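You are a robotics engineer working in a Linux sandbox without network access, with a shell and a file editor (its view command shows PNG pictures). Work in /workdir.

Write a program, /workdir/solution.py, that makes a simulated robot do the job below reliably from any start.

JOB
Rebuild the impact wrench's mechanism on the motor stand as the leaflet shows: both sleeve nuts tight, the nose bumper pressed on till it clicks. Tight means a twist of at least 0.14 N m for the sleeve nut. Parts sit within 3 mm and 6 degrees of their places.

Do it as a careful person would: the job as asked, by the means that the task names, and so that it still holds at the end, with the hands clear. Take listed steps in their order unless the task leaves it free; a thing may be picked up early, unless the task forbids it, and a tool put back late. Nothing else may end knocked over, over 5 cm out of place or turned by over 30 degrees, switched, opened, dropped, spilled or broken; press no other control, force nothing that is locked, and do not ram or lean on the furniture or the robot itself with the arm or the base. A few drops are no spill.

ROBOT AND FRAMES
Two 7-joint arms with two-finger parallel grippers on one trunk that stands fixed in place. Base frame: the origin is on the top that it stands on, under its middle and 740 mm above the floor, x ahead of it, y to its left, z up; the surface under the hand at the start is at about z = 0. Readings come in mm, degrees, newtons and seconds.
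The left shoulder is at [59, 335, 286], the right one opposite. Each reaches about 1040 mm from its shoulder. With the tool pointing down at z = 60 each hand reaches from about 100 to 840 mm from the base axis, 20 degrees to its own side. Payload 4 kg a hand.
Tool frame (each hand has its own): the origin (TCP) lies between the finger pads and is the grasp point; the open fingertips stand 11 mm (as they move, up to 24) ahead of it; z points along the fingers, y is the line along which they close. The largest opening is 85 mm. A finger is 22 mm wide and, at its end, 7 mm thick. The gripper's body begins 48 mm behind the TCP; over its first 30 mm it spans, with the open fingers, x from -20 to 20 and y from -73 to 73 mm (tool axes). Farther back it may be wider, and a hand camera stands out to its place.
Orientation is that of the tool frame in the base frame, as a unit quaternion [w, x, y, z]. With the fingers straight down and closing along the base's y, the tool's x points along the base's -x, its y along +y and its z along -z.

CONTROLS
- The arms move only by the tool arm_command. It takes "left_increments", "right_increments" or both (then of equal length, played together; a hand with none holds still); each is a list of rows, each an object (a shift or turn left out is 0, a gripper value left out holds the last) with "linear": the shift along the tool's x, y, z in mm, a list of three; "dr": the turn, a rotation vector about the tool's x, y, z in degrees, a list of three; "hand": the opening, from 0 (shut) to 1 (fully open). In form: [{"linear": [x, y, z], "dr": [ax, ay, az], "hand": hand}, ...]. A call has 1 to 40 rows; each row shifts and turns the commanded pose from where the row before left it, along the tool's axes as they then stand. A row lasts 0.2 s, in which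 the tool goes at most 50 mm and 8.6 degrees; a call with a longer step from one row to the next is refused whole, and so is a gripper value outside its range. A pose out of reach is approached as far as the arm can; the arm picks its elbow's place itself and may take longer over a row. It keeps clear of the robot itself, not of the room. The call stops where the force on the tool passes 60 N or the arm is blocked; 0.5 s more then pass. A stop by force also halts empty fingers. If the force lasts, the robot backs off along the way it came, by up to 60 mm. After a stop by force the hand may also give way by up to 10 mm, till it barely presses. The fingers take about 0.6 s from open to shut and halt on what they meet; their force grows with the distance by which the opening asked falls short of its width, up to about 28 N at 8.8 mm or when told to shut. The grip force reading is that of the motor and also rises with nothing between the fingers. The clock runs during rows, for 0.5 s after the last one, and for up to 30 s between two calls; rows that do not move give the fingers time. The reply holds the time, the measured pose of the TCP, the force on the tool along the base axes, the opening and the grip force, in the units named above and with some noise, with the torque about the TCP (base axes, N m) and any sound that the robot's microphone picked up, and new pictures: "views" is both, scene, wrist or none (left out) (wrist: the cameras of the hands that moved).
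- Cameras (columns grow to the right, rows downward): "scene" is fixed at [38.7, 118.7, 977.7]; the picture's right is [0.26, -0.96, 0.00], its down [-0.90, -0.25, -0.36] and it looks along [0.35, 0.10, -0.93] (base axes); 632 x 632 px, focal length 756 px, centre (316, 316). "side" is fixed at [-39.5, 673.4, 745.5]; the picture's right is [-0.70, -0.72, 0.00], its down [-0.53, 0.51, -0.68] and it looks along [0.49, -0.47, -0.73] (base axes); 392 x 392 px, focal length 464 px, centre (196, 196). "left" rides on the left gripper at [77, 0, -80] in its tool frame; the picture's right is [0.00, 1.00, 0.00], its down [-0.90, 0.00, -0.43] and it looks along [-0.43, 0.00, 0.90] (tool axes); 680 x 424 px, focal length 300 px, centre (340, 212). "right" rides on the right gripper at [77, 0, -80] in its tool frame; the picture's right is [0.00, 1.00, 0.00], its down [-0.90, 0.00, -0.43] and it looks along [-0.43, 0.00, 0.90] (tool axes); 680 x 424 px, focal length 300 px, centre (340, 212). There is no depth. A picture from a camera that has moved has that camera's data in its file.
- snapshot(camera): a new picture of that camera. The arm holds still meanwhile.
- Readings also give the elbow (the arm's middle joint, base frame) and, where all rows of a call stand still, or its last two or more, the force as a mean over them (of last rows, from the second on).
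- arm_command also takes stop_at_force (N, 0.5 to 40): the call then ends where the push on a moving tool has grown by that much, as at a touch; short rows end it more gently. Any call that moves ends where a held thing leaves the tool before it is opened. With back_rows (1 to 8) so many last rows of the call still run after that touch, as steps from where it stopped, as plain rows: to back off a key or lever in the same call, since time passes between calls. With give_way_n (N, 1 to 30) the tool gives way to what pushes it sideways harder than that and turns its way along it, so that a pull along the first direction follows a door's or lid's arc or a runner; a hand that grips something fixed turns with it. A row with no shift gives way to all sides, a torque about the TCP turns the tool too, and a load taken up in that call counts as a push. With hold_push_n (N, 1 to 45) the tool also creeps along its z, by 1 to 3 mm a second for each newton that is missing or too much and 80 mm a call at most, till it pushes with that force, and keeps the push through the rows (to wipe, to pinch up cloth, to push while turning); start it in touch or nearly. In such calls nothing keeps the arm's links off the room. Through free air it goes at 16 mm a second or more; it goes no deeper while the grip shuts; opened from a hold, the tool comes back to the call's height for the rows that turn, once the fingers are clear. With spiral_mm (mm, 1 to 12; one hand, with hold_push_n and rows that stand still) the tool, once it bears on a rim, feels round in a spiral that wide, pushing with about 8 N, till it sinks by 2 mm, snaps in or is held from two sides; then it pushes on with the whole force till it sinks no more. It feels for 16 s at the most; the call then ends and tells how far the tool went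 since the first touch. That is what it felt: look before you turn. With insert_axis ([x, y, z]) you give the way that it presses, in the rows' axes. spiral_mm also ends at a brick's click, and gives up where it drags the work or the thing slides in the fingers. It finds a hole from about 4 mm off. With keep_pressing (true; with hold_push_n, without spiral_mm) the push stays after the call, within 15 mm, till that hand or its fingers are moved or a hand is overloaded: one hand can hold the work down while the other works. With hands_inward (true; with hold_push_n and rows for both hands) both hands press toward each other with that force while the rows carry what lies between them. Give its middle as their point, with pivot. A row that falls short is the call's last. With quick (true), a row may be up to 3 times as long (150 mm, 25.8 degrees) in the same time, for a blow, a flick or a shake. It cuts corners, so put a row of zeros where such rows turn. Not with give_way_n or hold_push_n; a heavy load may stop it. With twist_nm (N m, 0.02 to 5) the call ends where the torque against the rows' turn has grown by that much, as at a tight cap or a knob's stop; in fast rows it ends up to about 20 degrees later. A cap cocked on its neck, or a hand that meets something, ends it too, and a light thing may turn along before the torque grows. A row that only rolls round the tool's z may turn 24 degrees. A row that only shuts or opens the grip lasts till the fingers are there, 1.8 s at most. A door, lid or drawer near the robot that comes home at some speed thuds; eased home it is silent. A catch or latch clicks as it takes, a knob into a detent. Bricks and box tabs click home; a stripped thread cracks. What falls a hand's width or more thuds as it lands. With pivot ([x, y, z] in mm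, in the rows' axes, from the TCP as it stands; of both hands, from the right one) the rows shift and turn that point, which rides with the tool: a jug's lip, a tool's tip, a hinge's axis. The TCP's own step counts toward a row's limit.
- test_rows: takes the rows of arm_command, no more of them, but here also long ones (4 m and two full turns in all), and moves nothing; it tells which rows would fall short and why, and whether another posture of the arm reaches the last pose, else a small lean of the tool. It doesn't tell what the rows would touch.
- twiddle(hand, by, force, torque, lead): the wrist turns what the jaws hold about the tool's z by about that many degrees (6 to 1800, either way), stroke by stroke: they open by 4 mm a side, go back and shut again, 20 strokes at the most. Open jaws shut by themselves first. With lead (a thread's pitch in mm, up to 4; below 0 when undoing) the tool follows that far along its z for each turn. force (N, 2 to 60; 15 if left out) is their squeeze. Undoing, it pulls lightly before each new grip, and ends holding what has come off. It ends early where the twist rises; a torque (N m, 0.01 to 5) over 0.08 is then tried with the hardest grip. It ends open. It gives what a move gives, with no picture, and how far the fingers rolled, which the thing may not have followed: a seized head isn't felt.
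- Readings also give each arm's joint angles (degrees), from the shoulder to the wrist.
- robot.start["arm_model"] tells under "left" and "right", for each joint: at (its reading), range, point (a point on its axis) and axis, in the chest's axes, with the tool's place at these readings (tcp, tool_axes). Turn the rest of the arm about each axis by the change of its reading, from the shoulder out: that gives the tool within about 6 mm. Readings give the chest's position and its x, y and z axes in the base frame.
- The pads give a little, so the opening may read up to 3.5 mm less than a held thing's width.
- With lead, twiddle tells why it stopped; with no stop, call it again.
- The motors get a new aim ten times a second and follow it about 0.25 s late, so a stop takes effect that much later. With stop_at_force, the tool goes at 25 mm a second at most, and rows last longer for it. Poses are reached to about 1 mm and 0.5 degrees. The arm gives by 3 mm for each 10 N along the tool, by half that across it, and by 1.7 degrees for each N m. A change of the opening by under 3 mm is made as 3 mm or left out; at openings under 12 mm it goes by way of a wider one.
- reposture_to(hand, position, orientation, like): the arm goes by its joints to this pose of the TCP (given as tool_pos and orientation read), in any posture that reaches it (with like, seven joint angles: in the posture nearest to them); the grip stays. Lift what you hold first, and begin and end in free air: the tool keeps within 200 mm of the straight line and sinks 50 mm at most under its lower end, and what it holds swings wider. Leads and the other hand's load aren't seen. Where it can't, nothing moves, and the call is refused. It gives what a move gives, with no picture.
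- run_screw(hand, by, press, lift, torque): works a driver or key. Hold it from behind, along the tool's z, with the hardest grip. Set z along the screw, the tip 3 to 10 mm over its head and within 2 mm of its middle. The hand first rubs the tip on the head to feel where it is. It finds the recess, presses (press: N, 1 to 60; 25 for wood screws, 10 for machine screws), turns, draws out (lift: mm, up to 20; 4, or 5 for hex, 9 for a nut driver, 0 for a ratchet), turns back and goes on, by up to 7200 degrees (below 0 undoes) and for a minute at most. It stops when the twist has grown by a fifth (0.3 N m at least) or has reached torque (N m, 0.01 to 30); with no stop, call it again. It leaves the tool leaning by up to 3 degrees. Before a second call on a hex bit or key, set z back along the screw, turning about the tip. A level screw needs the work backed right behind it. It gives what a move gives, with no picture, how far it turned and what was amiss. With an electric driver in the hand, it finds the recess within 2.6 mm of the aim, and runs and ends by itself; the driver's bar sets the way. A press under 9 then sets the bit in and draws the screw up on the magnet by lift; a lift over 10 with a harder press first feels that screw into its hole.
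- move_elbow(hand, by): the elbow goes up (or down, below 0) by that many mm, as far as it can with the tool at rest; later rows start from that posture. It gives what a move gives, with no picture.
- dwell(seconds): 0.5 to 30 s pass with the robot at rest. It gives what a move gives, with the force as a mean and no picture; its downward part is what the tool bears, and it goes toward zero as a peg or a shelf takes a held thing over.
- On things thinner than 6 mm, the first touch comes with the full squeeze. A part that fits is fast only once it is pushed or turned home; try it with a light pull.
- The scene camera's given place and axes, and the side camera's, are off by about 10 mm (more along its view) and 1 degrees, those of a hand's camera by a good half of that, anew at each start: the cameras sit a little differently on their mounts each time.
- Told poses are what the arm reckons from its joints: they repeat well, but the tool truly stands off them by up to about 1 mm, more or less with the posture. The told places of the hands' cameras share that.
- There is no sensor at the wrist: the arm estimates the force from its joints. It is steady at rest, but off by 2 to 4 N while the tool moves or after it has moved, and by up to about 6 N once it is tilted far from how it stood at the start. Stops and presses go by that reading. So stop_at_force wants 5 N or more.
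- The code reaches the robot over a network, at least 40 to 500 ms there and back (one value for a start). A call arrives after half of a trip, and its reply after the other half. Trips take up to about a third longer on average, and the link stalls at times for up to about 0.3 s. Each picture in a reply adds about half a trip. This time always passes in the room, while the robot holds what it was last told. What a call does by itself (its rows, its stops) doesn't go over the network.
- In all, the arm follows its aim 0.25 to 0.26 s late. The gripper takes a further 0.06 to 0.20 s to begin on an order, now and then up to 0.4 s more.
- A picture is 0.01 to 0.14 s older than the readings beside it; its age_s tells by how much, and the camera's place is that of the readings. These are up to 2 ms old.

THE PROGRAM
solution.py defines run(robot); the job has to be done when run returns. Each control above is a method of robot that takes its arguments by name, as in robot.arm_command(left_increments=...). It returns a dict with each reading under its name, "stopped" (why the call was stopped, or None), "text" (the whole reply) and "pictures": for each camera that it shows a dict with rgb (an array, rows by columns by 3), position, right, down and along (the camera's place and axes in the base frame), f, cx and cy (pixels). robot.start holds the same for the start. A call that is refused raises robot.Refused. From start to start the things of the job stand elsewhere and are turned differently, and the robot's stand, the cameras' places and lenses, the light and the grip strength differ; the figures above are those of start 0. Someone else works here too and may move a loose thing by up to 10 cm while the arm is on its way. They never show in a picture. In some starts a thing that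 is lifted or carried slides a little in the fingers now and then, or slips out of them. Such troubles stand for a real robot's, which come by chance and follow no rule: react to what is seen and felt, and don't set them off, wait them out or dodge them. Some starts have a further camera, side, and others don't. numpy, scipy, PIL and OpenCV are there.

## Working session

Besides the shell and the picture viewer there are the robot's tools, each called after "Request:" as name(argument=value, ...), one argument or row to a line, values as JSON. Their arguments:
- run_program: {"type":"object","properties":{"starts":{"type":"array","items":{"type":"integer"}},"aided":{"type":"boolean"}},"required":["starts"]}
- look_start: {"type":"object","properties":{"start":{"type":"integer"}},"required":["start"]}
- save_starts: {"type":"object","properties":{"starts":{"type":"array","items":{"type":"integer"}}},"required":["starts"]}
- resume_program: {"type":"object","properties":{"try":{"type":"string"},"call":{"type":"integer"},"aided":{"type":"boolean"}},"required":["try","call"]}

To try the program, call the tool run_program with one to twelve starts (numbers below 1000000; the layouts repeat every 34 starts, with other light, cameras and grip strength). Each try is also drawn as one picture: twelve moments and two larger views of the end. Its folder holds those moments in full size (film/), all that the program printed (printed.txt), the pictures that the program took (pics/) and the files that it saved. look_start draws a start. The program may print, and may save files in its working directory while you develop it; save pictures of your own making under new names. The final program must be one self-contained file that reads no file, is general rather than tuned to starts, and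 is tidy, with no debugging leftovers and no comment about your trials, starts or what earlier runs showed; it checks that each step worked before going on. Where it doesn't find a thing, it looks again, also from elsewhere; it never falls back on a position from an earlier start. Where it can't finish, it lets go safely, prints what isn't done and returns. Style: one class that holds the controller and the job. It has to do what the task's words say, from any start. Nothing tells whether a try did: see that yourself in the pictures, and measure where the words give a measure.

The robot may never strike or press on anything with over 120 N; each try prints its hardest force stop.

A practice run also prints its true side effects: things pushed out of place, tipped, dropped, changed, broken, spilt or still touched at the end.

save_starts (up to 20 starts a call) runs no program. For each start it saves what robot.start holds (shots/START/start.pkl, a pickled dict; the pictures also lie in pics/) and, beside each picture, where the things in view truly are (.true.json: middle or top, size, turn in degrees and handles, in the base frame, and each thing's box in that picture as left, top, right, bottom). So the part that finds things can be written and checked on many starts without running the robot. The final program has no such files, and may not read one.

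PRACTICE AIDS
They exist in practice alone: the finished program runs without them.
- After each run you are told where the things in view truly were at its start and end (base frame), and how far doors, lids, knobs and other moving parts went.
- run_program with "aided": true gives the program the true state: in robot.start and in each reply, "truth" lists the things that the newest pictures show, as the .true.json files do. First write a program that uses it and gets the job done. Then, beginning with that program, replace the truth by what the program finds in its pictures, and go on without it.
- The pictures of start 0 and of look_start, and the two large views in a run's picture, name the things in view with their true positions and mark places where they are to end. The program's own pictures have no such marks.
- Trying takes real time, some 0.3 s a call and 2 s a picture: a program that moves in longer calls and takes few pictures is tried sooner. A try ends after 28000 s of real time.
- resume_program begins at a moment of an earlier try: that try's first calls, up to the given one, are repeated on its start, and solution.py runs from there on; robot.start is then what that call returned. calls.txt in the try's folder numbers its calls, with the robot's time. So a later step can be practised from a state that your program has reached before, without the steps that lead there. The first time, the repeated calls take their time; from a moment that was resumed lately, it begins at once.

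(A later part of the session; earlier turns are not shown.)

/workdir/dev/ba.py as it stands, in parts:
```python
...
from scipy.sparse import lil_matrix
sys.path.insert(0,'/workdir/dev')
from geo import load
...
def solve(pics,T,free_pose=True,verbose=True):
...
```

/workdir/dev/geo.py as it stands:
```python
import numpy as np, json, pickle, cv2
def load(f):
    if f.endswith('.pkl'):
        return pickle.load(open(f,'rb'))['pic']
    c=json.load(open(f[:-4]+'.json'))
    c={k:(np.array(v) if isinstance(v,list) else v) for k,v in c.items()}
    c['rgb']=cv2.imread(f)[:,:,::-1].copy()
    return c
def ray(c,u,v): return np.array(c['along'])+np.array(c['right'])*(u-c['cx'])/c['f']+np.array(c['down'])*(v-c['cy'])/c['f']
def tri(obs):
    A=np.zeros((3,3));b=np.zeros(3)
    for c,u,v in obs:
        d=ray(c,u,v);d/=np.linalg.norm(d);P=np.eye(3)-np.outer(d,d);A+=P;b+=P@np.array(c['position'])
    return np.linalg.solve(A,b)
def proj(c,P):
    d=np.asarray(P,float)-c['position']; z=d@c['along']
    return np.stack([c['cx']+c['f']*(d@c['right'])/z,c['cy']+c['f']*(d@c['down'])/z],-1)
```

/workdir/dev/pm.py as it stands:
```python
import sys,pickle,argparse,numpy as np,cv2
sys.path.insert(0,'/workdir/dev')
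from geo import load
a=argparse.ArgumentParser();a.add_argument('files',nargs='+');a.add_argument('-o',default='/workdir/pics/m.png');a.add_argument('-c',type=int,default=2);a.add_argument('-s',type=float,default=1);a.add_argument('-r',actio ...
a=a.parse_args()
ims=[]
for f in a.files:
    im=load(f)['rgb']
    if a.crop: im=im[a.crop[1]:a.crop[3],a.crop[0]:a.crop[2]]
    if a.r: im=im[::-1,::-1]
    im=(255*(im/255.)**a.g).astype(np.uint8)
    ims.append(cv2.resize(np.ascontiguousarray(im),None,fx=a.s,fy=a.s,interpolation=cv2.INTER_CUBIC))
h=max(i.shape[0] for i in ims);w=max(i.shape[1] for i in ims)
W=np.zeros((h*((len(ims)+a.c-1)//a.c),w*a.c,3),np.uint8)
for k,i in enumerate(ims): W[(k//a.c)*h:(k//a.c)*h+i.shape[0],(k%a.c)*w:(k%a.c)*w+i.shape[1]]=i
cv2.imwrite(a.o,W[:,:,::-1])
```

View /workdir/pics/m.png

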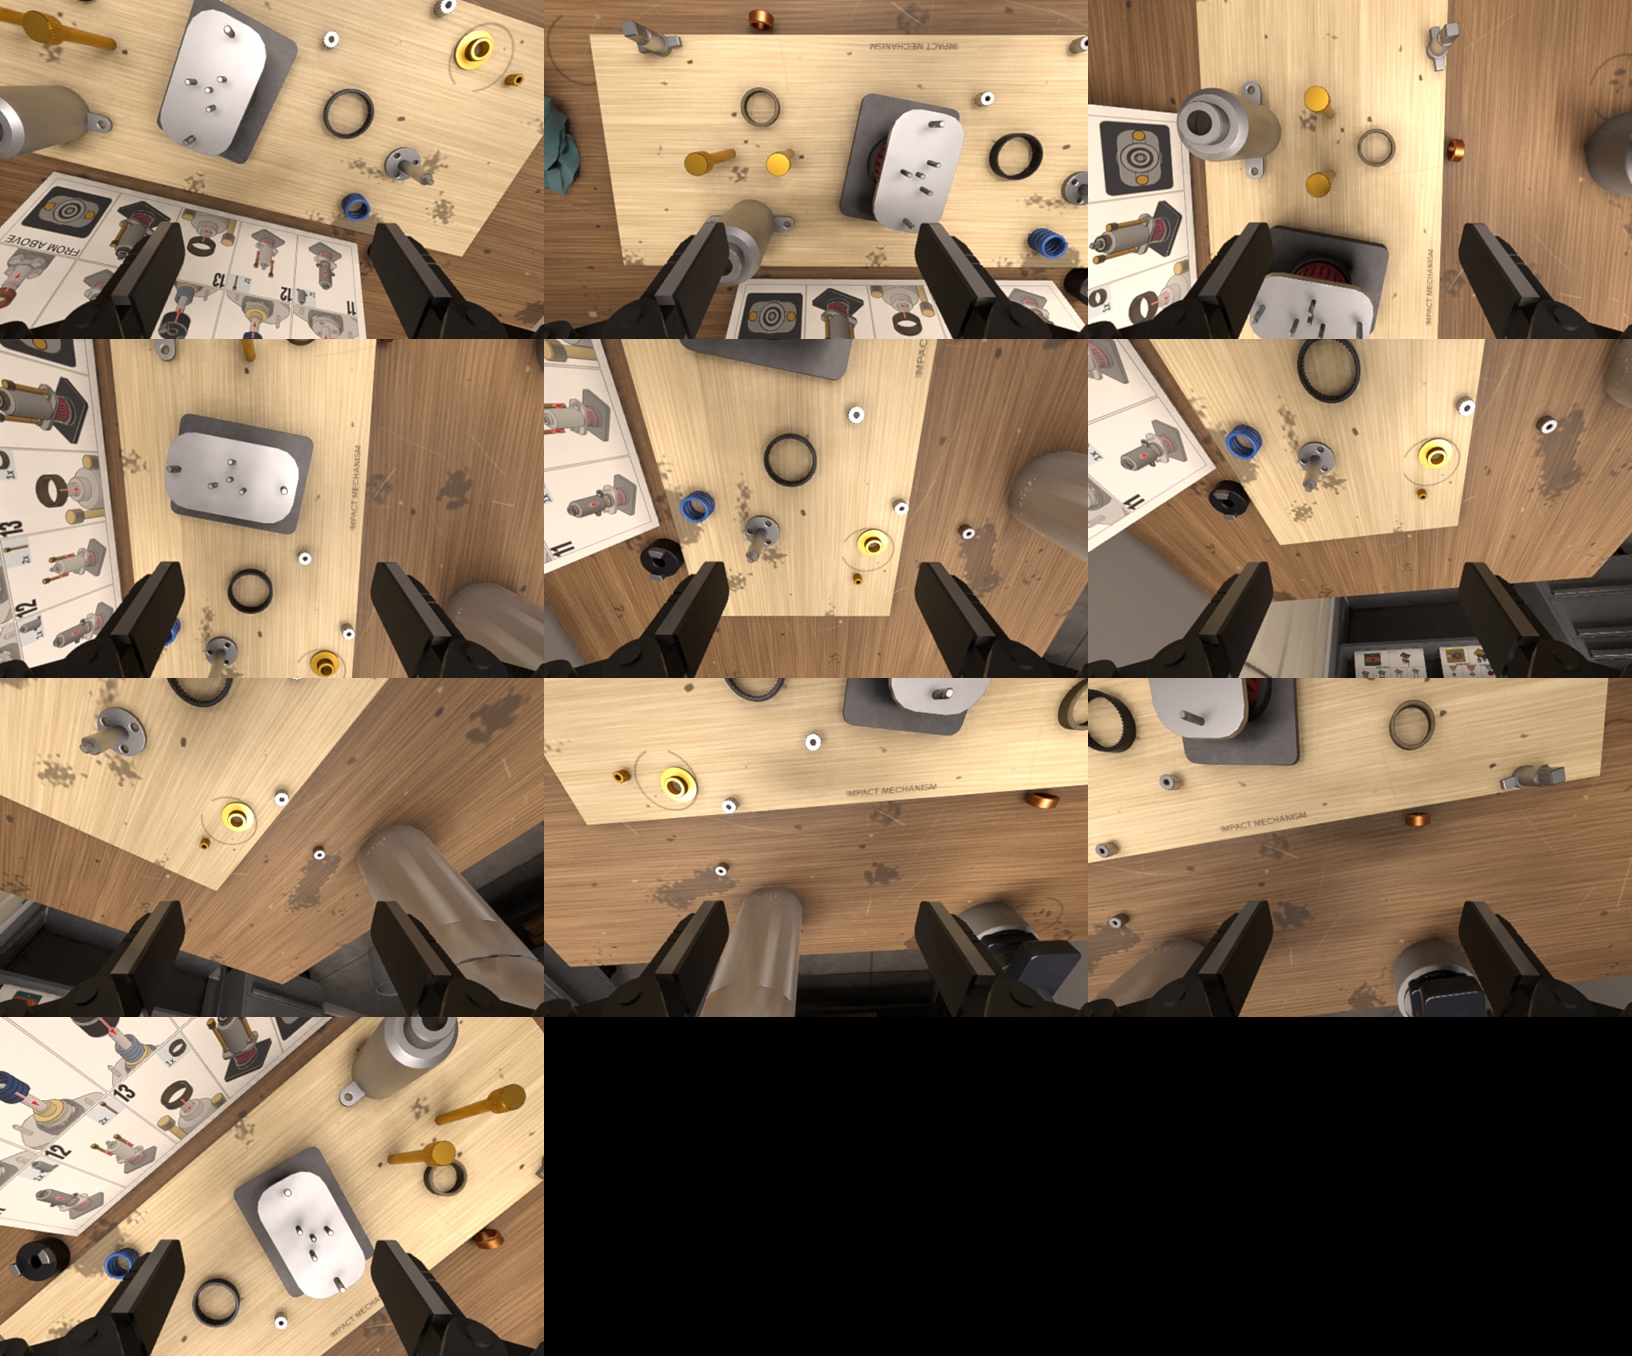

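```bash
cd /workdir && python3 dev/pm.py runs/007_start9/{sun,planet,shaft,hammer,spring,anvil,bushing,nut,case}_p0.pkl -c 3 -s 1.3 --crop 140 0 540 330 -o pics/m.png; python3 dev/pm.py runs/005_start9/stand{9,10,11,12,13,15}.pkl -c 2 -s 1.1 -o pics/m2.png; cat dev/e4.py
```

```text
def run(robot):
    b=B(robot)
    T={}
    for t in robot.start['truth']: T.setdefault(t['name'],t)
    for h,o,sg,names in (('left','right',1,(('sun gear',11,5),('planet gear',15,5),('ring gear',54,6),('cam shaft',14,22),('spring seat',20,6),('impact hammer',46,16),('hammer spring',31,8))),
                         ('right','left',-1,(('square drive anvil',14,12),('bronze bushing',26,5),('sleeve nut',21,9),('hammer case',34,9),('nose bumper',42,6)))):
        b.move(h,[350,sg*250,330],down(0)); b.move(o,[350,-sg*330,330],down(-sg*45)); b.move(o,[330,-sg*330,330],down(-sg*90))
        Ro=down(-sg*90,-105); C=np.array([330,sg*0.,290])
        far=aim(C,380,Ro)
        b.move(o,far,Ro)
        for name,w,depth in names:
            t=T[name]; tag=name.split()[-1] if 'gear' not in name else name.split()[0]
            x,y,_=t['centre']; z0,z1=t['foot_top_z']
            yaw=0 if x>200 else sg*90
            if tag=='anvil': yaw=t['yaw']
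            if tag=='spring': yaw=sg*45
            b.grip(h,85)
            b.move(h,[x,y,230],down(yaw))
            for k,(pitch,d) in enumerate(((-15,150),(0,150))):
                R=down(yaw,pitch); p=aim([x,y,z1],d,R)
                if tag=='spring': p[2]+=40
                b.move(h,p,R); b.snap(h,f'{tag}_t{k}')
            R=down(yaw)
            b.move(h,[x,y,z1+60],R,hand=min(85,w+14)/85)
            p=np.array([x,y,z1-depth+tip(w)])
            b.move(h,p,R,step=10); b.fine(h,p,R,0.5,2)
            b.grip(h,0); b.snap(h,f'{tag}_h')
            b.move(h,[x,y,290],R,step=30)
            mid=tip(w)-depth+(z1-z0)/2
            Rh=down(sg*90)
            b.move(h,C-Rh[:,2]*mid,Rh)
            b.move(o,aim(C,150+(z1-z0>60)*20,Ro),Ro); b.snap(o,f'{tag}_p0')
            Rh=down(sg*90,-55); bot=tip(w)-depth+(z1-z0)
            b.move(h,C+[0,sg*10,25]-Rh[:,2]*bot,Rh); b.snap(o,f'{tag}_p1')
            Rh=down(sg*30)
            b.move(h,C+[0,sg*10,0]-Rh[:,2]*mid,Rh); b.snap(o,f'{tag}_p2')
            b.move(o,far,Ro)
            b.move(h,[x,y,290],R); b.move(h,p+[0,0,20],R); b.move(h,p+[0,0,.5],R,step=8)
            b.grip(h,min(85,w+12)); b.move(h,[x,y,230],R)
        b.move(o,[330,-sg*330,330],down(-sg*90))
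```

View /workdir/pics/m.png

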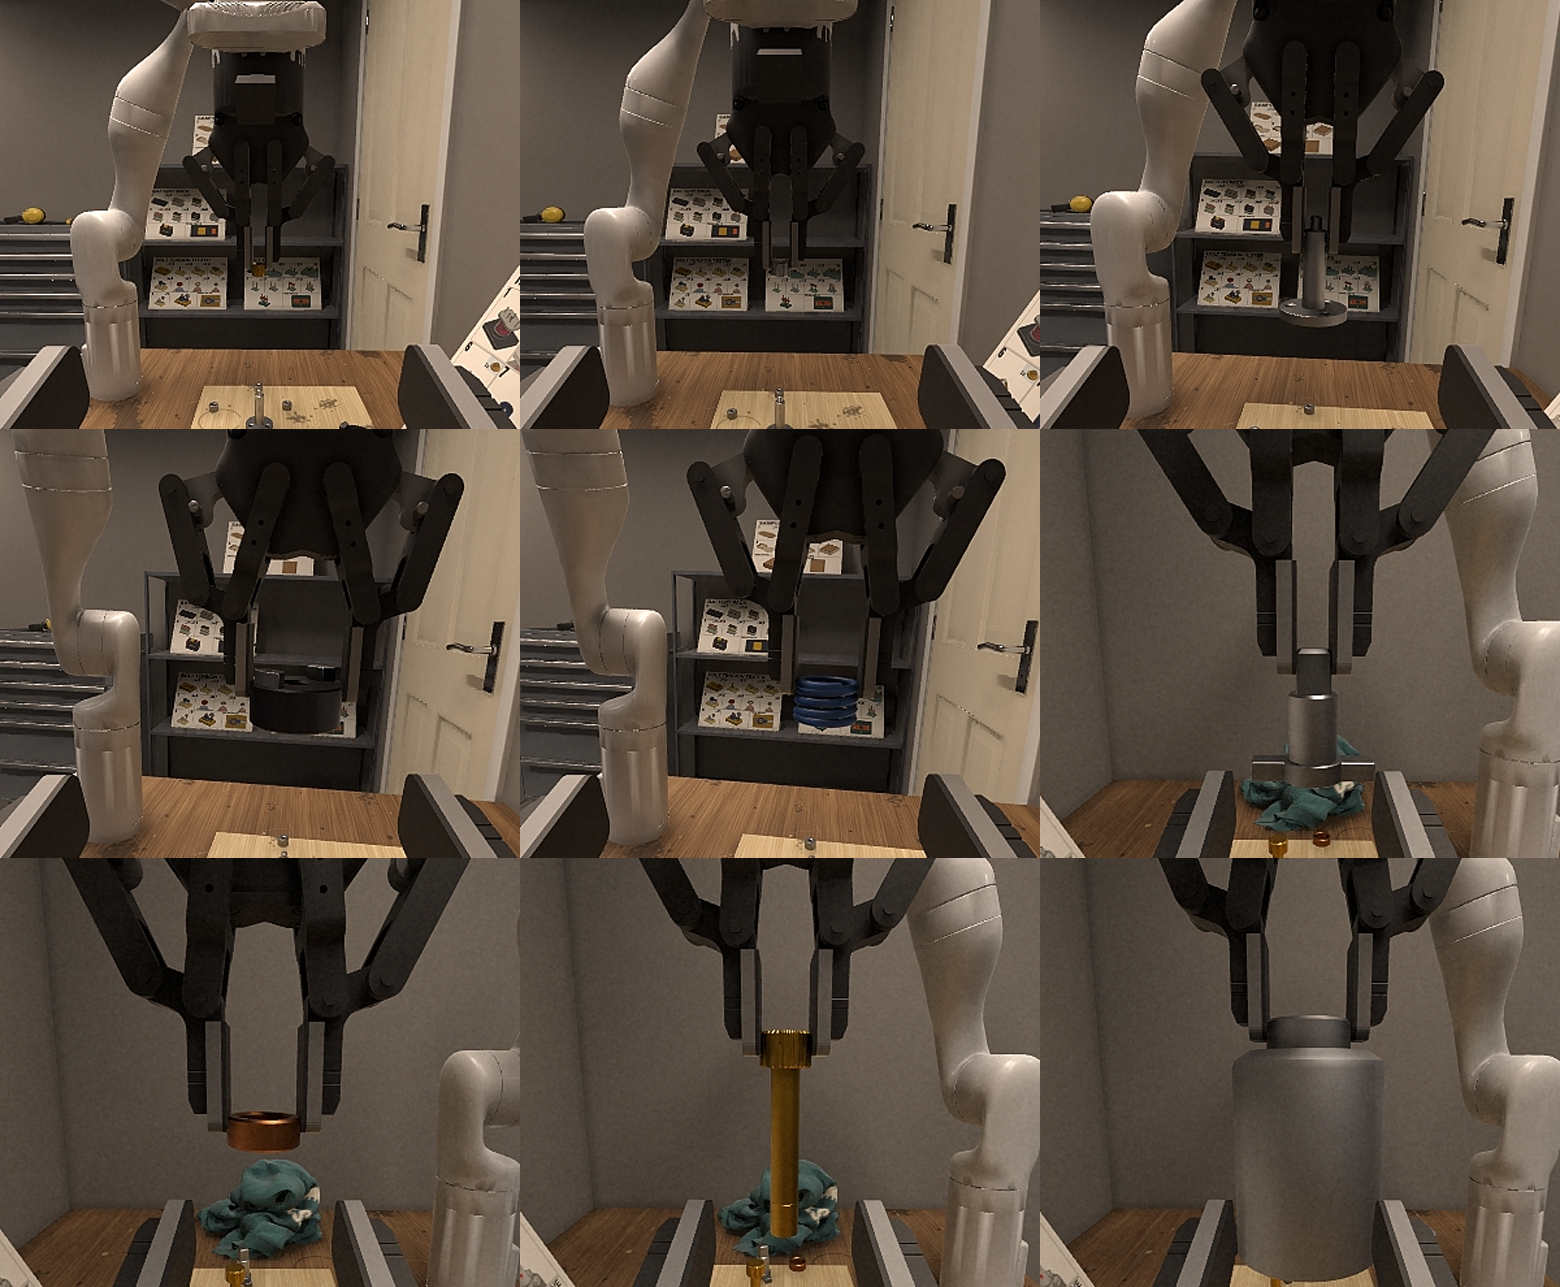

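View /workdir/pics/m2.png

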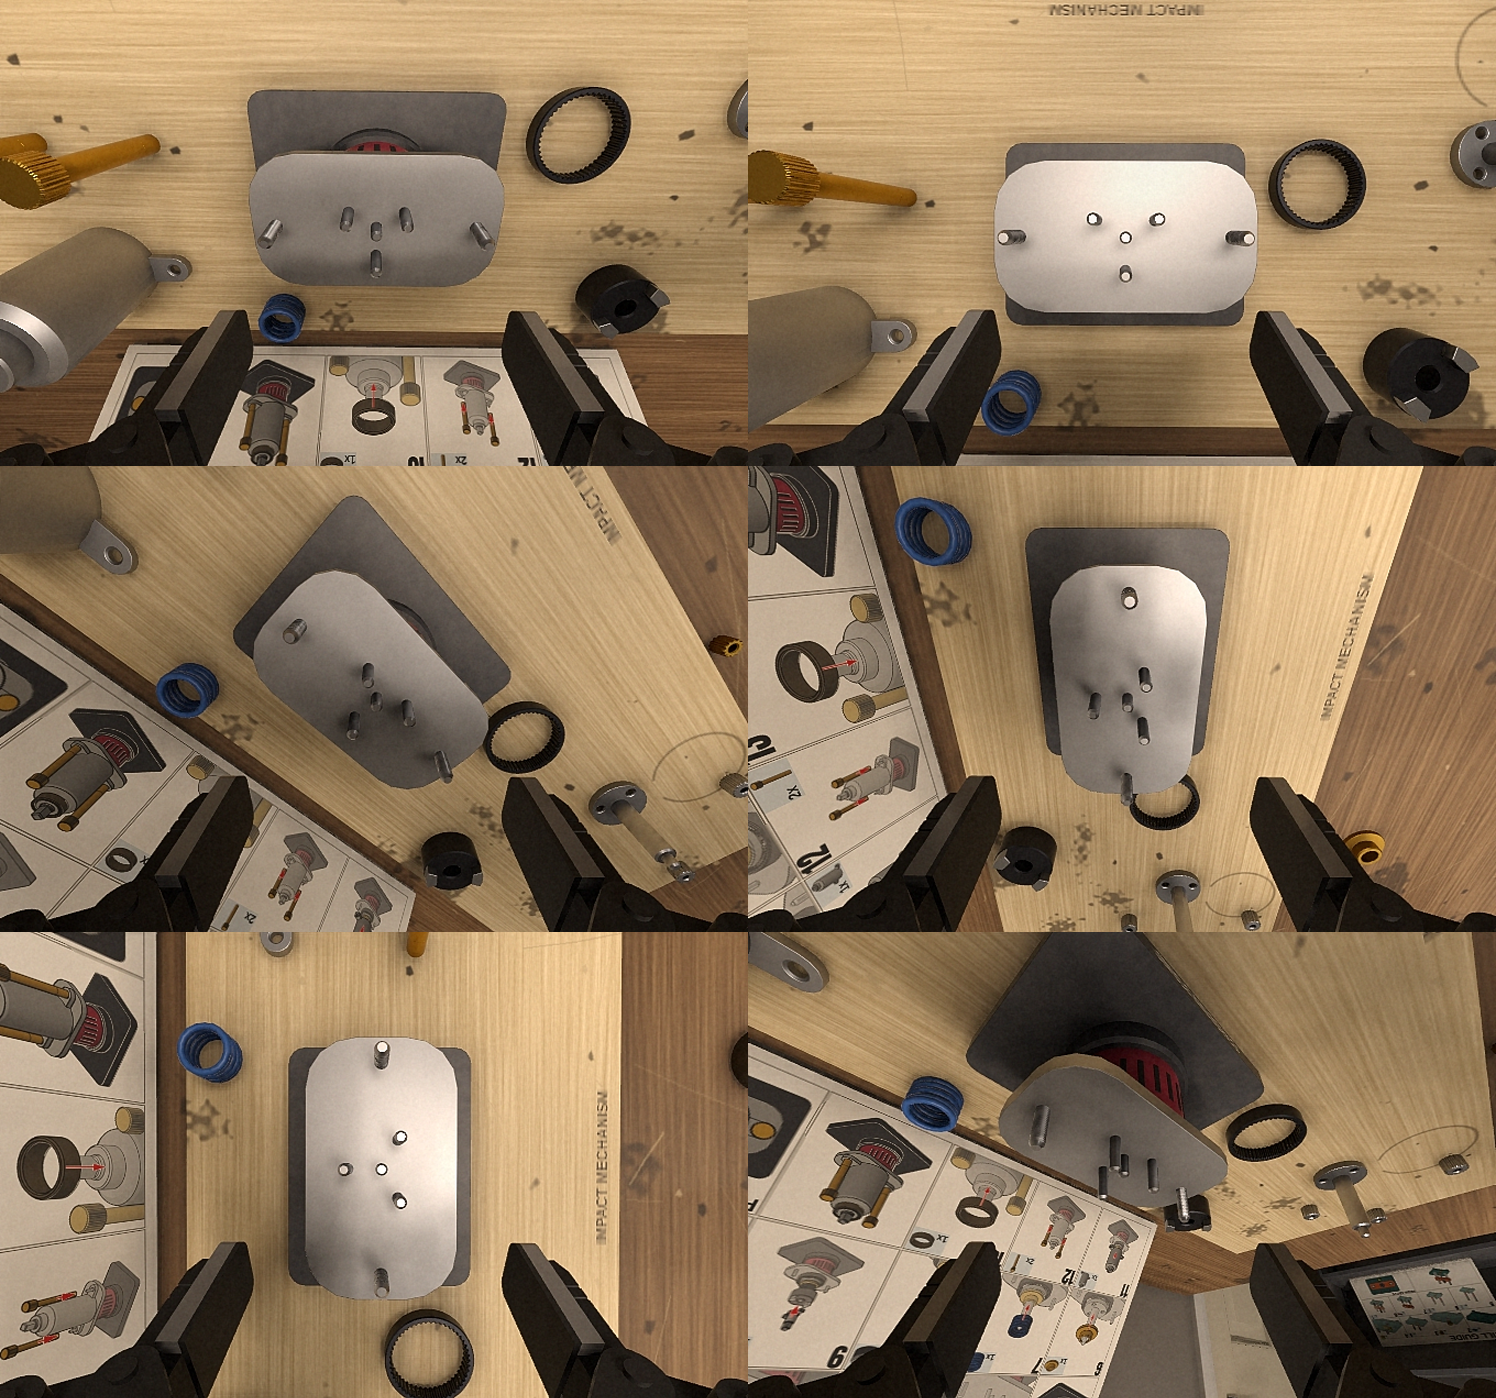

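```bash
mkdir -p /workdir/src && cd /workdir && cat > dev/core.py <<'EOF'
import itertools
from collections import namedtuple
from types import SimpleNamespace
import cv2
import numpy as np
from scipy.spatial.transform import Rotation

X, Y, Z = np.eye(3)

def unit(v):
    return v / np.maximum(np.linalg.norm(v, axis=-1, keepdims=True), 1e-9)

def turn(axis, degrees):
    return Rotation.from_rotvec(np.radians(degrees) * np.asarray(axis, float)).as_matrix()

def frame(place=(0, 0, 0), axes=np.eye(3)):
    pose = np.eye(4)
    pose[:3, :3], pose[:3, 3] = axes, place
    return pose

def apply(pose, points):
    return np.asarray(points) @ pose[:3, :3].T + pose[:3, 3]

inverse = np.linalg.inv

Block = namedtuple('Block', 'length width corner low high x y taper solid', defaults=(0, 0, 0, True))

def drum(diameter, low, high, x=0, y=0, taper=0):
    return Block(diameter, diameter, diameter / 2, low, high, x, y, taper)

def bore(*measures, **named):
    return drum(*measures, **named)._replace(solid=False)

def distance(blocks, points):
    x, y, z = np.moveaxis(points, -1, 0)
    result = np.full(x.shape, 1e3, points.dtype)
    for b in blocks:
        u, v = abs(x - b.x) - (b.length / 2 - b.corner), abs(y - b.y) - (b.width / 2 - b.corner)
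        side = np.sqrt(np.maximum(u, 0) ** 2 + np.maximum(v, 0) ** 2) + np.minimum(np.maximum(u, v), 0) - b.corner
        if b.taper:
            side = side - b.taper * (z - b.low) / (b.high - b.low)
        own = np.maximum(side, np.maximum(b.low - z, z - b.high))
        result = np.minimum(result, own) if b.solid else np.maximum(result, -own)
    return result

def outline(b, grow, pitch):
    """Evenly spread points round a block, and the outward normals there."""
    angles = np.radians(np.arange(0, 361, 3.0)) + 1e-3
    normals = np.stack([np.cos(angles), np.sin(angles)], 1)
    points = np.sign(normals) * [b.length / 2 - b.corner, b.width / 2 - b.corner] + normals * (b.corner + grow)
    run = np.r_[0, np.cumsum(np.linalg.norm(np.diff(points, axis=0), axis=1))]
    count = max(8, int(run[-1] / pitch))
    at = (np.arange(count) + 0.5) * run[-1] / count
    here, ahead = (np.stack([np.interp(s, run, points[:, 0]), np.interp(s, run, points[:, 1])], 1) for s in (at, at + 0.01))
    return here + [b.x, b.y], unit(ahead - here)

def make_shape(blocks, pitch):
    rows = []
    for k, b in enumerate(blocks):
        for j, (z, grow) in enumerate(((b.low, 0), (b.high, b.taper))):
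            rows += [(*p, z, *t, 0, 0, 4 * k + j) for p, t in zip(*outline(b, grow, pitch))]
        count = int((b.high - b.low) / pitch)
        for share in (np.arange(count) + 0.5) / max(count, 1):
            z = b.low + share * (b.high - b.low)
            if b.corner == 0:
                rows += [(b.x + i * b.length / 2, b.y + j * b.width / 2, z, 0, 0, 1, 0, 4 * k + 2) for i in (-1, 1) for j in (-1, 1)]
            elif b.solid and b.length == b.width == 2 * b.corner and abs(b.taper) < 0.2 * (b.high - b.low):
                rows += [(b.x, b.y, z, 0, 0, 1, side * (b.corner + share * b.taper), 4 * k + 2) for side in (-1, 1)]
    rows = np.array(rows, np.float32)
    _, first = np.unique(np.round(rows[:, [0, 1, 2, 6]], 1), axis=0, return_index=True)
    rows = rows[np.sort(first)]
    points, tangents, radii = rows[:, :3], rows[:, 3:6], rows[:, 6]
    across = np.where(tangents[:, 2:] == 0, Z, X)
    angles = np.radians(np.arange(7.5, 360, 15))[:, None, None]
    filled = (distance(blocks, points + 0.2 * (np.cos(angles) * across + np.sin(angles) * np.cross(across, tangents))) < 0).sum(0)
    keep = (radii != 0) | ((filled % 24 > 0) & (abs(filled - 12) > 1))
    low, high = min(b.low for b in blocks), max(b.high for b in blocks)
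    middle = Z * (low + high) / 2
    return SimpleNamespace(blocks=blocks, points=points[keep], tangents=tangents[keep], radii=radii[keep], tag=rows[keep, 7].astype(int), hollow=(filled[keep] > 12) & (radii[keep] == 0),
                           middle=middle, reach=float((np.linalg.norm(points - middle, axis=1)).max()))

def edge_points(shape, eye):
    """Edge samples in the shape's frame; those on round walls slide to the outline seen from `eye` (..., 3)."""
    way = eye[..., None, :2] - shape.points[:, :2]
    span = np.maximum(np.sqrt((way ** 2).sum(-1)), 1e-3)
    share = np.minimum(abs(shape.radii) / span, 1)
    towards, aside = abs(shape.radii) * share / span, shape.radii * np.sqrt(1 - share ** 2) / span
    x = shape.points[:, 0] + towards * way[..., 0] - aside * way[..., 1]
    y = shape.points[:, 1] + towards * way[..., 1] + aside * way[..., 0]
    return np.stack([x, y, np.broadcast_to(shape.points[:, 2], x.shape)], -1)

def hidden(shape, points, eye):
    """Whether the shape stands between each point and the eye."""
    way = unit(eye - points).astype(np.float32)
    points = points.astype(np.float32)
    along = np.maximum(((shape.middle - points) * way).sum(-1) - shape.reach, 0).astype(np.float32) + 0.5
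    blocked = np.zeros(points.shape[:-1], bool)
    for step in range(26):
        gap = distance(shape.blocks, points + way * along[..., None])
        blocked |= gap < -0.25
        along += np.maximum(gap, 0.5 + 0.1 * step)
    return blocked

def project(view, points):
    local = (points - view.pose[:3, 3]) @ view.pose[:3, :3]
    return local[..., :2] / np.maximum(local[..., 2:], 1.0) * view.f + view.centre

def sample(image, pixels):
    grid = np.ascontiguousarray(pixels, np.float32).reshape(len(pixels), -1, 2)
    return cv2.remap(image, grid, None, cv2.INTER_LINEAR).reshape(pixels.shape[:-1] + image.shape[2:])

def visible_edges(shape, pose, view, others=()):
    eye = view.pose[:3, 3]
    own_eye = apply(inverse(pose), eye)
    local = edge_points(shape, own_eye)
    points = apply(pose, local)
    seen = (sample(view.free, project(view, points)) > 0.99) & ~hidden(shape, local, own_eye) & (distance(shape.blocks, local) > -0.1)
    for other, place in others:
        back = inverse(place)
        seen &= ~hidden(other, apply(back, points), apply(back, eye))
    return np.flatnonzero(seen), local[seen]

def find_edges(view, pixels, normals, reach):
    """Offset to the likeliest picture edge along each normal, and its contrast."""
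    steps = np.arange(-np.ceil(2 * reach) - 1.5, np.ceil(2 * reach) + 1.6, 0.5)
    line = pixels[:, None] + normals[:, None] * steps[:, None]
    aside = normals[:, None, ::-1] * [1, -1]
    profile = sum(sample(view.image, line + k * aside) for k in (-1, 0, 1)) / 3
    slope = np.sqrt(((profile[:, 2:] - profile[:, :-2]) ** 2).mean(-1))
    before, peak, after, steps = slope[:, :-2], slope[:, 1:-1], slope[:, 2:], steps[2:-2]
    merit = np.where((peak > before) & (peak >= after), peak / (peak + 0.06) * np.exp(-0.5 * (steps / reach) ** 2), 0)
    pick = np.arange(len(pixels)), merit.argmax(1)
    shift = 0.25 * (after - before)[pick] / np.maximum((2 * peak - before - after)[pick], 1e-6)
    return steps[pick[1]] + np.clip(shift, -0.25, 0.25), np.where(merit[pick] > 0, peak[pick], 0)

def nudged(pose, step, centre):
    spin = Rotation.from_rotvec(np.radians(step[3:])).as_matrix()
    return frame(centre + step[:3] + spin @ (pose[:3, 3] - centre), spin @ pose[:3, :3])

def fit(shape, pose, views, spread, reaches=(3, 2, 1.5, 1, 1), others=(), detail=None):
    """Moves the pose until the shape's edges lie on the pictures' edges; `spread` is the doubt in it (3 mm, 3 degrees)."""
    prior = np.diag(1 / np.square(np.array(spread, float)))
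    total = np.zeros(6)
    for round_, reach in enumerate(reaches):
        if round_ % 3 == 0:
            edges = [visible_edges(shape, pose, view, others) for view in views]
        centre = apply(pose, shape.middle)
        slopes, offsets, contrasts = [], [], []
        if detail is not None: detail.clear()
        for view, (index, local) in zip(views, edges):
            if len(index) == 0:
                continue
            points = apply(pose, local)
            pixels = project(view, points)
            normals = unit(project(view, points + 0.1 * shape.tangents[index] @ pose[:3, :3].T) - pixels)[:, ::-1] * [1, -1]
            offset, contrast = find_edges(view, pixels, normals, reach)
            slope = np.stack([((project(view, points + 0.1 * axis) - pixels) * normals).sum(1) * 10 for axis in (X, Y, Z)], 1)
            slopes.append(np.hstack([slope, np.radians(np.cross(points - centre, slope))]))
            offsets.append(offset)
            contrasts.append(contrast)
            if detail is not None: detail.append((view, index, local, pixels, normals, offset, contrast, slope))
        if not slopes:
            return pose, 0.0
        slope, offset, contrast = np.vstack(slopes), np.concatenate(offsets), np.concatenate(contrasts)
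        strength = contrast ** 2 / (contrast ** 2 + 0.04 ** 2)
        step = np.zeros(6)
        for _ in range(4):
            weight = strength / (1 + ((offset - slope @ step) / (0.6 * reach)) ** 2) ** 2
            step = np.linalg.solve((slope.T * weight) @ slope + prior, (slope.T * weight) @ offset - prior @ total)
        pose, total = nudged(pose, step, centre), total + step
    return pose, float(weight.mean())
EOF
cat > dev/shapes0.py <<'EOF'
from core import *
def pins(d,lo,hi,r,f=drum): return [f(d,lo,hi,r*np.cos(a),r*np.sin(a)) for a in np.radians([90,210,330])]
B={
'stand':[Block(144,110,8,0,8),drum(60,8,64),Block(122,72,26,64,70),drum(5,70,81)]+pins(5,70,87.5,16.5)+[drum(6,70,89,s*52) for s in(-1,1)],
'sun':[drum(11.5,0,12),bore(6,0,12)],
'planet':[drum(15.5,0,12),bore(6,0,12)],
'ring':[drum(54,0,12),bore(47,0,12)],
'shaft':[drum(42,0,6),drum(13.5,6,56),drum(6.5,56,62)]+pins(7,0,6,14.5,bore),
'seat':[drum(37,0,4),drum(20,4,13),bore(14.5,0,13)],
'spring':[drum(31,0,22),bore(23,0,22)],
'hammer':[drum(46,0,22),bore(14.5,0,22)]+[Block(8,12,0,22,29,s*19) for s in(-1,1)],
'anvil':[Block(10,46,0,0,8),drum(22,0,9),drum(18,9,33),Block(12.7,12.7,0,33,49),bore(7.5,0,7)],
'bushing':[drum(26,0,11),bore(19.4,0,11)],
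'case':[Block(112,18,9,0,5),drum(61,0,80),drum(61,80,84,taper=-5),drum(33,84,96),bore(57,0,70),bore(20,70,96)]+[bore(8,0,5,s*47) for s in(-1,1)],
'nut':[drum(11.5,0,72),drum(21,72,86)],
'bumper':[drum(42,0,13),bore(34,0,13)],
}
EOF
cat > dev/dv.py <<'EOF'
import sys,os,pickle,glob,json
sys.path.insert(0,'/workdir/dev')
from core import *
from geo import load
np.set_printoptions(suppress=True,linewidth=170,precision=2)
G9={'left':[-1.38,-2.0,3.54,.45,.13,-3.41],'right':[4.52,5.15,10.15,2.76,-1.56,2.67]}
def view(f,g=None,mask=True):
    c=load(f); M=np.stack([c['right'],c['down'],c['along']],1); U,_,V=np.linalg.svd(M); R=U@V; P=np.array(c['position'],float)
    cen=np.array([339.5,211.5]); ff=300.4
    if g is None:
        k=pickle.load(open(f+'.cam','rb')); R,P=k['R'],k['P']; cen=np.array([340,212.])+k['g'][8:10]; ff+=k['g'][6]
    else:
        P=P+R@g[:3]; R=R@Rotation.from_rotvec(np.array(g[3:6])/1000).as_matrix()
    free=np.zeros((424,680),np.float32); free[3:-3,3:-3]=1
    if mask: free[262:,:250]=0; free[262:,430:]=0
    return SimpleNamespace(image=c['rgb'].astype(np.float32)/255,rgb=c['rgb'],pose=frame(P,R),f=ff,centre=cen,free=free)
def overlay(shape,pose,v,size=400,others=(),pad=1.15,gamma=0.8):
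    i,l=visible_edges(shape,pose,v,others); p=project(v,apply(pose,l))
    q=project(v,apply(pose,edge_points(shape,apply(inverse(pose),v.pose[:3,3]))))
    c=(q.min(0)+q.max(0))/2; h=min(max((q.max(0)-q.min(0)).max()/2*pad,14),340); s=size/2/h
    M=np.array([[s,0,size/2-s*c[0]],[0,s,size/2-s*c[1]]])
    im=(255*np.clip(cv2.warpAffine(v.image,M,(size,size),flags=cv2.INTER_CUBIC),0,1)**gamma).astype(np.uint8)
    for u in (p-c)*s+size/2: cv2.circle(im,(int(round(u[0])),int(round(u[1]))),1,(0,255,0),-1)
    return im
def save(ims,cols,out='/workdir/pics/m.png'):
    h=max(i.shape[0] for i in ims);w=max(i.shape[1] for i in ims)
    W=np.zeros((h*((len(ims)+cols-1)//cols),w*cols,3),np.uint8)
    for k,i in enumerate(ims): W[(k//cols)*h:(k//cols)*h+i.shape[0],(k%cols)*w:(k%cols)*w+i.shape[1]]=i
    cv2.imwrite(out,W[:,:,::-1])
def truth(s): 
    out={}
    for f in sorted(glob.glob(f'/workdir/shots/{s}/pics/*.true.json')):
        for t in json.load(open(f))['things']: out[(t['name'],tuple(t['centre']))]=t
    return list(out.values())
EOF
cat > dev/f1.py <<'EOF'
from dv import *
from shapes0 import *
import time
T=truth(9); t=[t for t in T if t['name']=='motor stand'][0]; print(t)
V=[view(f'/workdir/runs/005_start9/stand{k}.pkl') for k in (9,10,11,12,13,15)]
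s=make_shape(B['stand'],3); print(len(s.points))
p=frame([*t['centre'][:2],12],turn(Z,t['yaw']))
t0=time.time();p,q=fit(s,p,V,[3,3,.01,.01,.01,3]); print(p,q,time.time()-t0)
save([overlay(s,p,v,520) for v in V],3)
EOF
cd dev && python3 f1.py
```

```text
{'name': 'motor stand', 'centre': [381.0, -36.0, 57.0], 'size': [144.0, 110.0, 89.0], 'yaw': -90.0, 'tilt': 0, 'foot_top_z': [12.0, 101.0], 'box': [179, 192, 245, 261]}
872
[[  0.     1.     0.   380.97]
 [ -1.     0.     0.   -35.3 ]
 [  0.    -0.     1.    12.  ]
 [  0.     0.     0.     1.  ]] 0.15844698771176527 0.09406328201293945
```

View /workdir/pics/m.png

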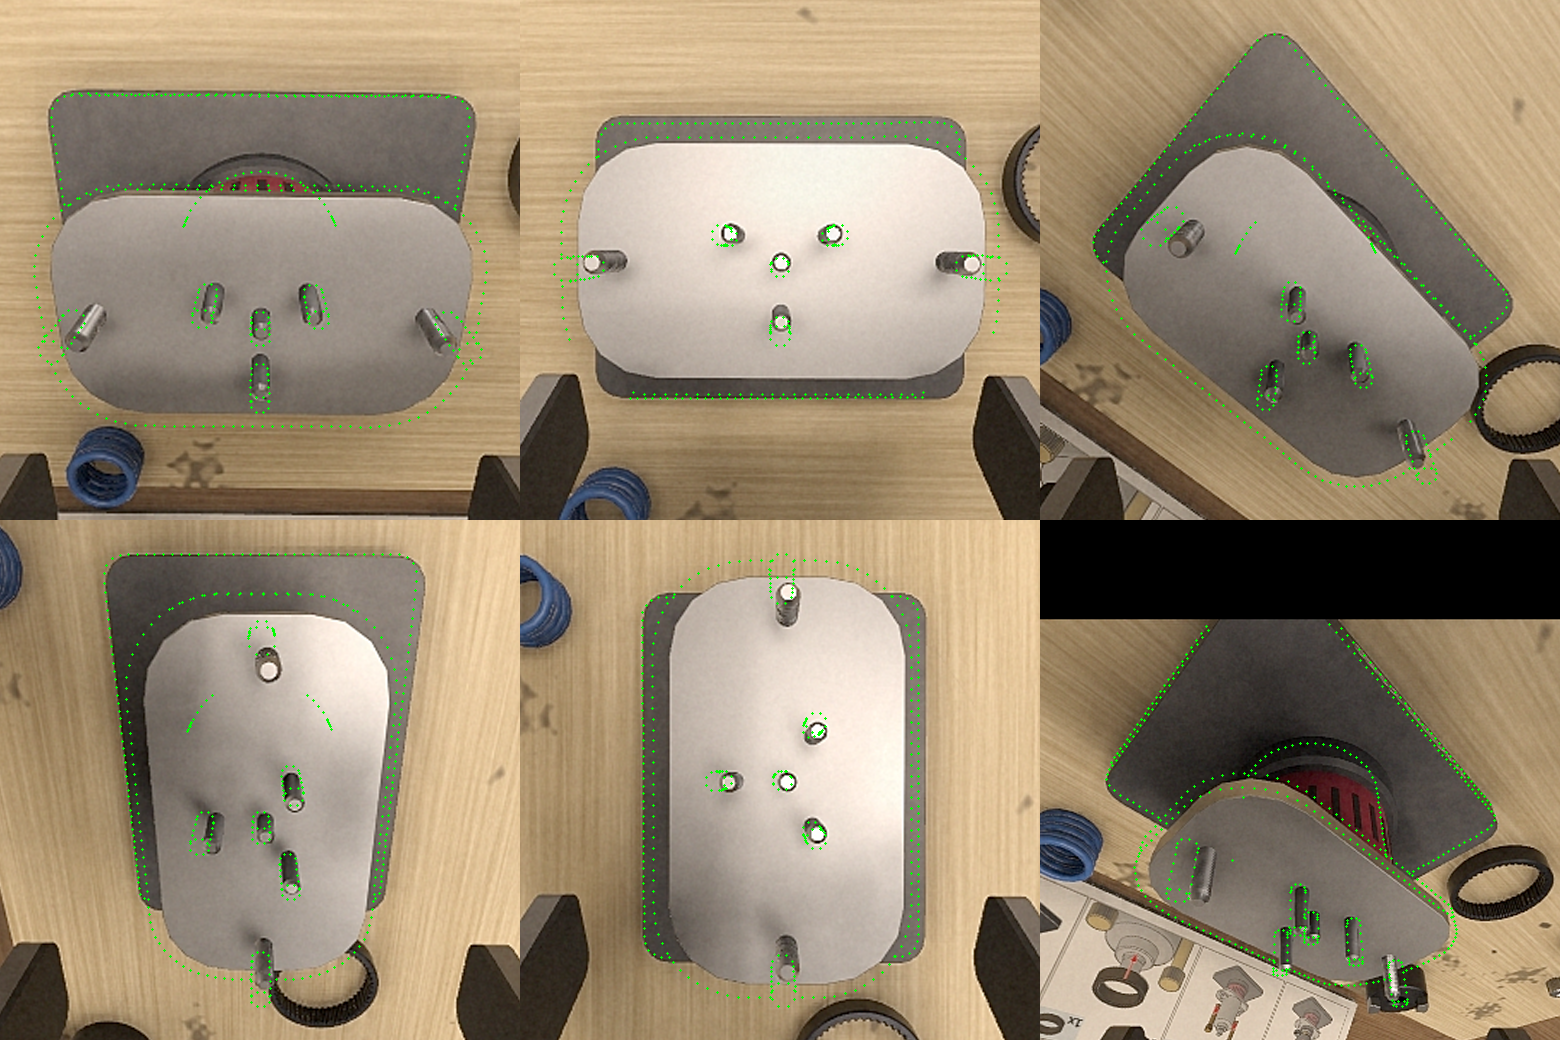

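```bash
cd /workdir/dev && sed -i 's/for step in range(26):/for step in range(40):/' core.py && cat > dims.py <<'EOF'
from dv import *
def score(s,groups,sig):
    tot=0;n=0
    for p,V in groups:
        for v in V:
            i,l=visible_edges(s,p,v)
            if len(i)==0: continue
            P=apply(p,l); px=project(v,P); nn=unit(project(v,P+0.1*s.tangents[i]@p[:3,:3].T)-px)[:,::-1]*[1,-1]
            o,c=find_edges(v,px,nn,max(sig,0.8))
            tot+=(c/(c+0.06)*np.exp(-0.5*(o/sig)**2)).sum(); n+=len(i)
    return tot/n
def tune(fn,par,groups,spread,pitch,sched=((2,2),(1.2,.8),(.7,.3),(.6,.15)),fixed=()):
    par=dict(par)
    for sig,st in sched:
        s=make_shape(fn(**par),pitch)
        groups=[(fit(s,p,V,sp,reaches=(sig*1.5,sig*1.5,sig,sig))[0],V) for (p,V),sp in zip(groups,spread)]
        for k in par:
            if k in fixed: continue
            ds=np.array([-2,-1,0,1,2])*st
            sc=[score(make_shape(fn(**{**par,k:par[k]+d}),pitch),groups,sig) for d in ds]
            par[k]=round(par[k]+float(ds[np.argmax(sc)]),2)
        print(round(max(sc),3),par,flush=True)
    return par,groups
EOF
cat > f1.py <<'EOF'
from dims import *
from shapes0 import pins
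V=[view(f'/workdir/runs/005_start9/stand{k}.pkl') for k in (9,10,11,12,13,14,15)]
def fn(fl,fw,fc,fh,cd,ch,md,pl,pw,pc,p0,p1,sd,sh,pd,ph,pr,td,th,tr):
    return [Block(fl,fw,fc,0,fh),drum(cd,fh,ch),drum(md,ch,p0),Block(pl,pw,pc,p0,p1),drum(sd,p1,sh)]+pins(pd,p1,ph,pr)+[drum(td,p1,th,s*tr) for s in(-1,1)]
par=dict(fl=144,fw=110,fc=8,fh=12,cd=66,ch=18,md=58,pl=116,pw=66,pc=24,p0=63,p1=68,sd=5,sh=80,pd=5,ph=86,pr=15,td=6,th=89,tr=47)
par,g=tune(fn,par,[(frame([381,-35.5,12],turn(Z,-90)),V)],[[3,3,.01,.01,.01,3]],2.5)
s=make_shape(fn(**par),2.5);p=g[0][0];print(p)
save([overlay(s,p,v,520) for v in V[:5]+V[6:]],3)
EOF
time python3 f1.py
```

```text
0.656 {'fl': 144.0, 'fw': 110.0, 'fc': 8.0, 'fh': 14.0, 'cd': 62.0, 'ch': 14.0, 'md': 58.0, 'pl': 116.0, 'pw': 66.0, 'pc': 24.0, 'p0': 63.0, 'p1': 70.0, 'sd': 5.0, 'sh': 80.0, 'pd': 5.0, 'ph': 86.0, 'pr': 15.0, 'td': 6.0, 'th': 85.0, 'tr': 47.0}
0.654 {'fl': 144.0, 'fw': 110.0, 'fc': 9.6, 'fh': 14.0, 'cd': 60.4, 'ch': 13.2, 'md': 59.6, 'pl': 114.4, 'pw': 66.0, 'pc': 24.0, 'p0': 63.0, 'p1': 70.0, 'sd': 5.0, 'sh': 80.0, 'pd': 5.0, 'ph': 86.0, 'pr': 14.2, 'td': 6.0, 'th': 85.8, 'tr': 46.2}
0.607 {'fl': 143.7, 'fw': 109.7, 'fc': 10.2, 'fh': 14.0, 'cd': 60.1, 'ch': 13.5, 'md': 59.6, 'pl': 114.4, 'pw': 65.7, 'pc': 23.4, 'p0': 63.0, 'p1': 70.0, 'sd': 5.0, 'sh': 80.0, 'pd': 4.7, 'ph': 86.6, 'pr': 14.5, 'td': 6.0, 'th': 86.4, 'tr': 46.2}
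0.593 {'fl': 143.7, 'fw': 109.85, 'fc': 10.5, 'fh': 14.0, 'cd': 60.1, 'ch': 13.8, 'md': 59.6, 'pl': 114.1, 'pw': 65.7, 'pc': 23.1, 'p0': 63.0, 'p1': 69.85, 'sd': 5.0, 'sh': 80.0, 'pd': 5.0, 'ph': 86.6, 'pr': 14.5, 'td': 6.0, 'th': 86.7, 'tr': 46.05}
[[ -0.     1.     0.   379.65]
 [ -1.    -0.     0.   -35.02]
 [  0.    -0.     1.    12.01]
 [  0.     0.     0.     1.  ]]
real	0m32.750s
user	0m32.911s
sys	0m0.044s
```

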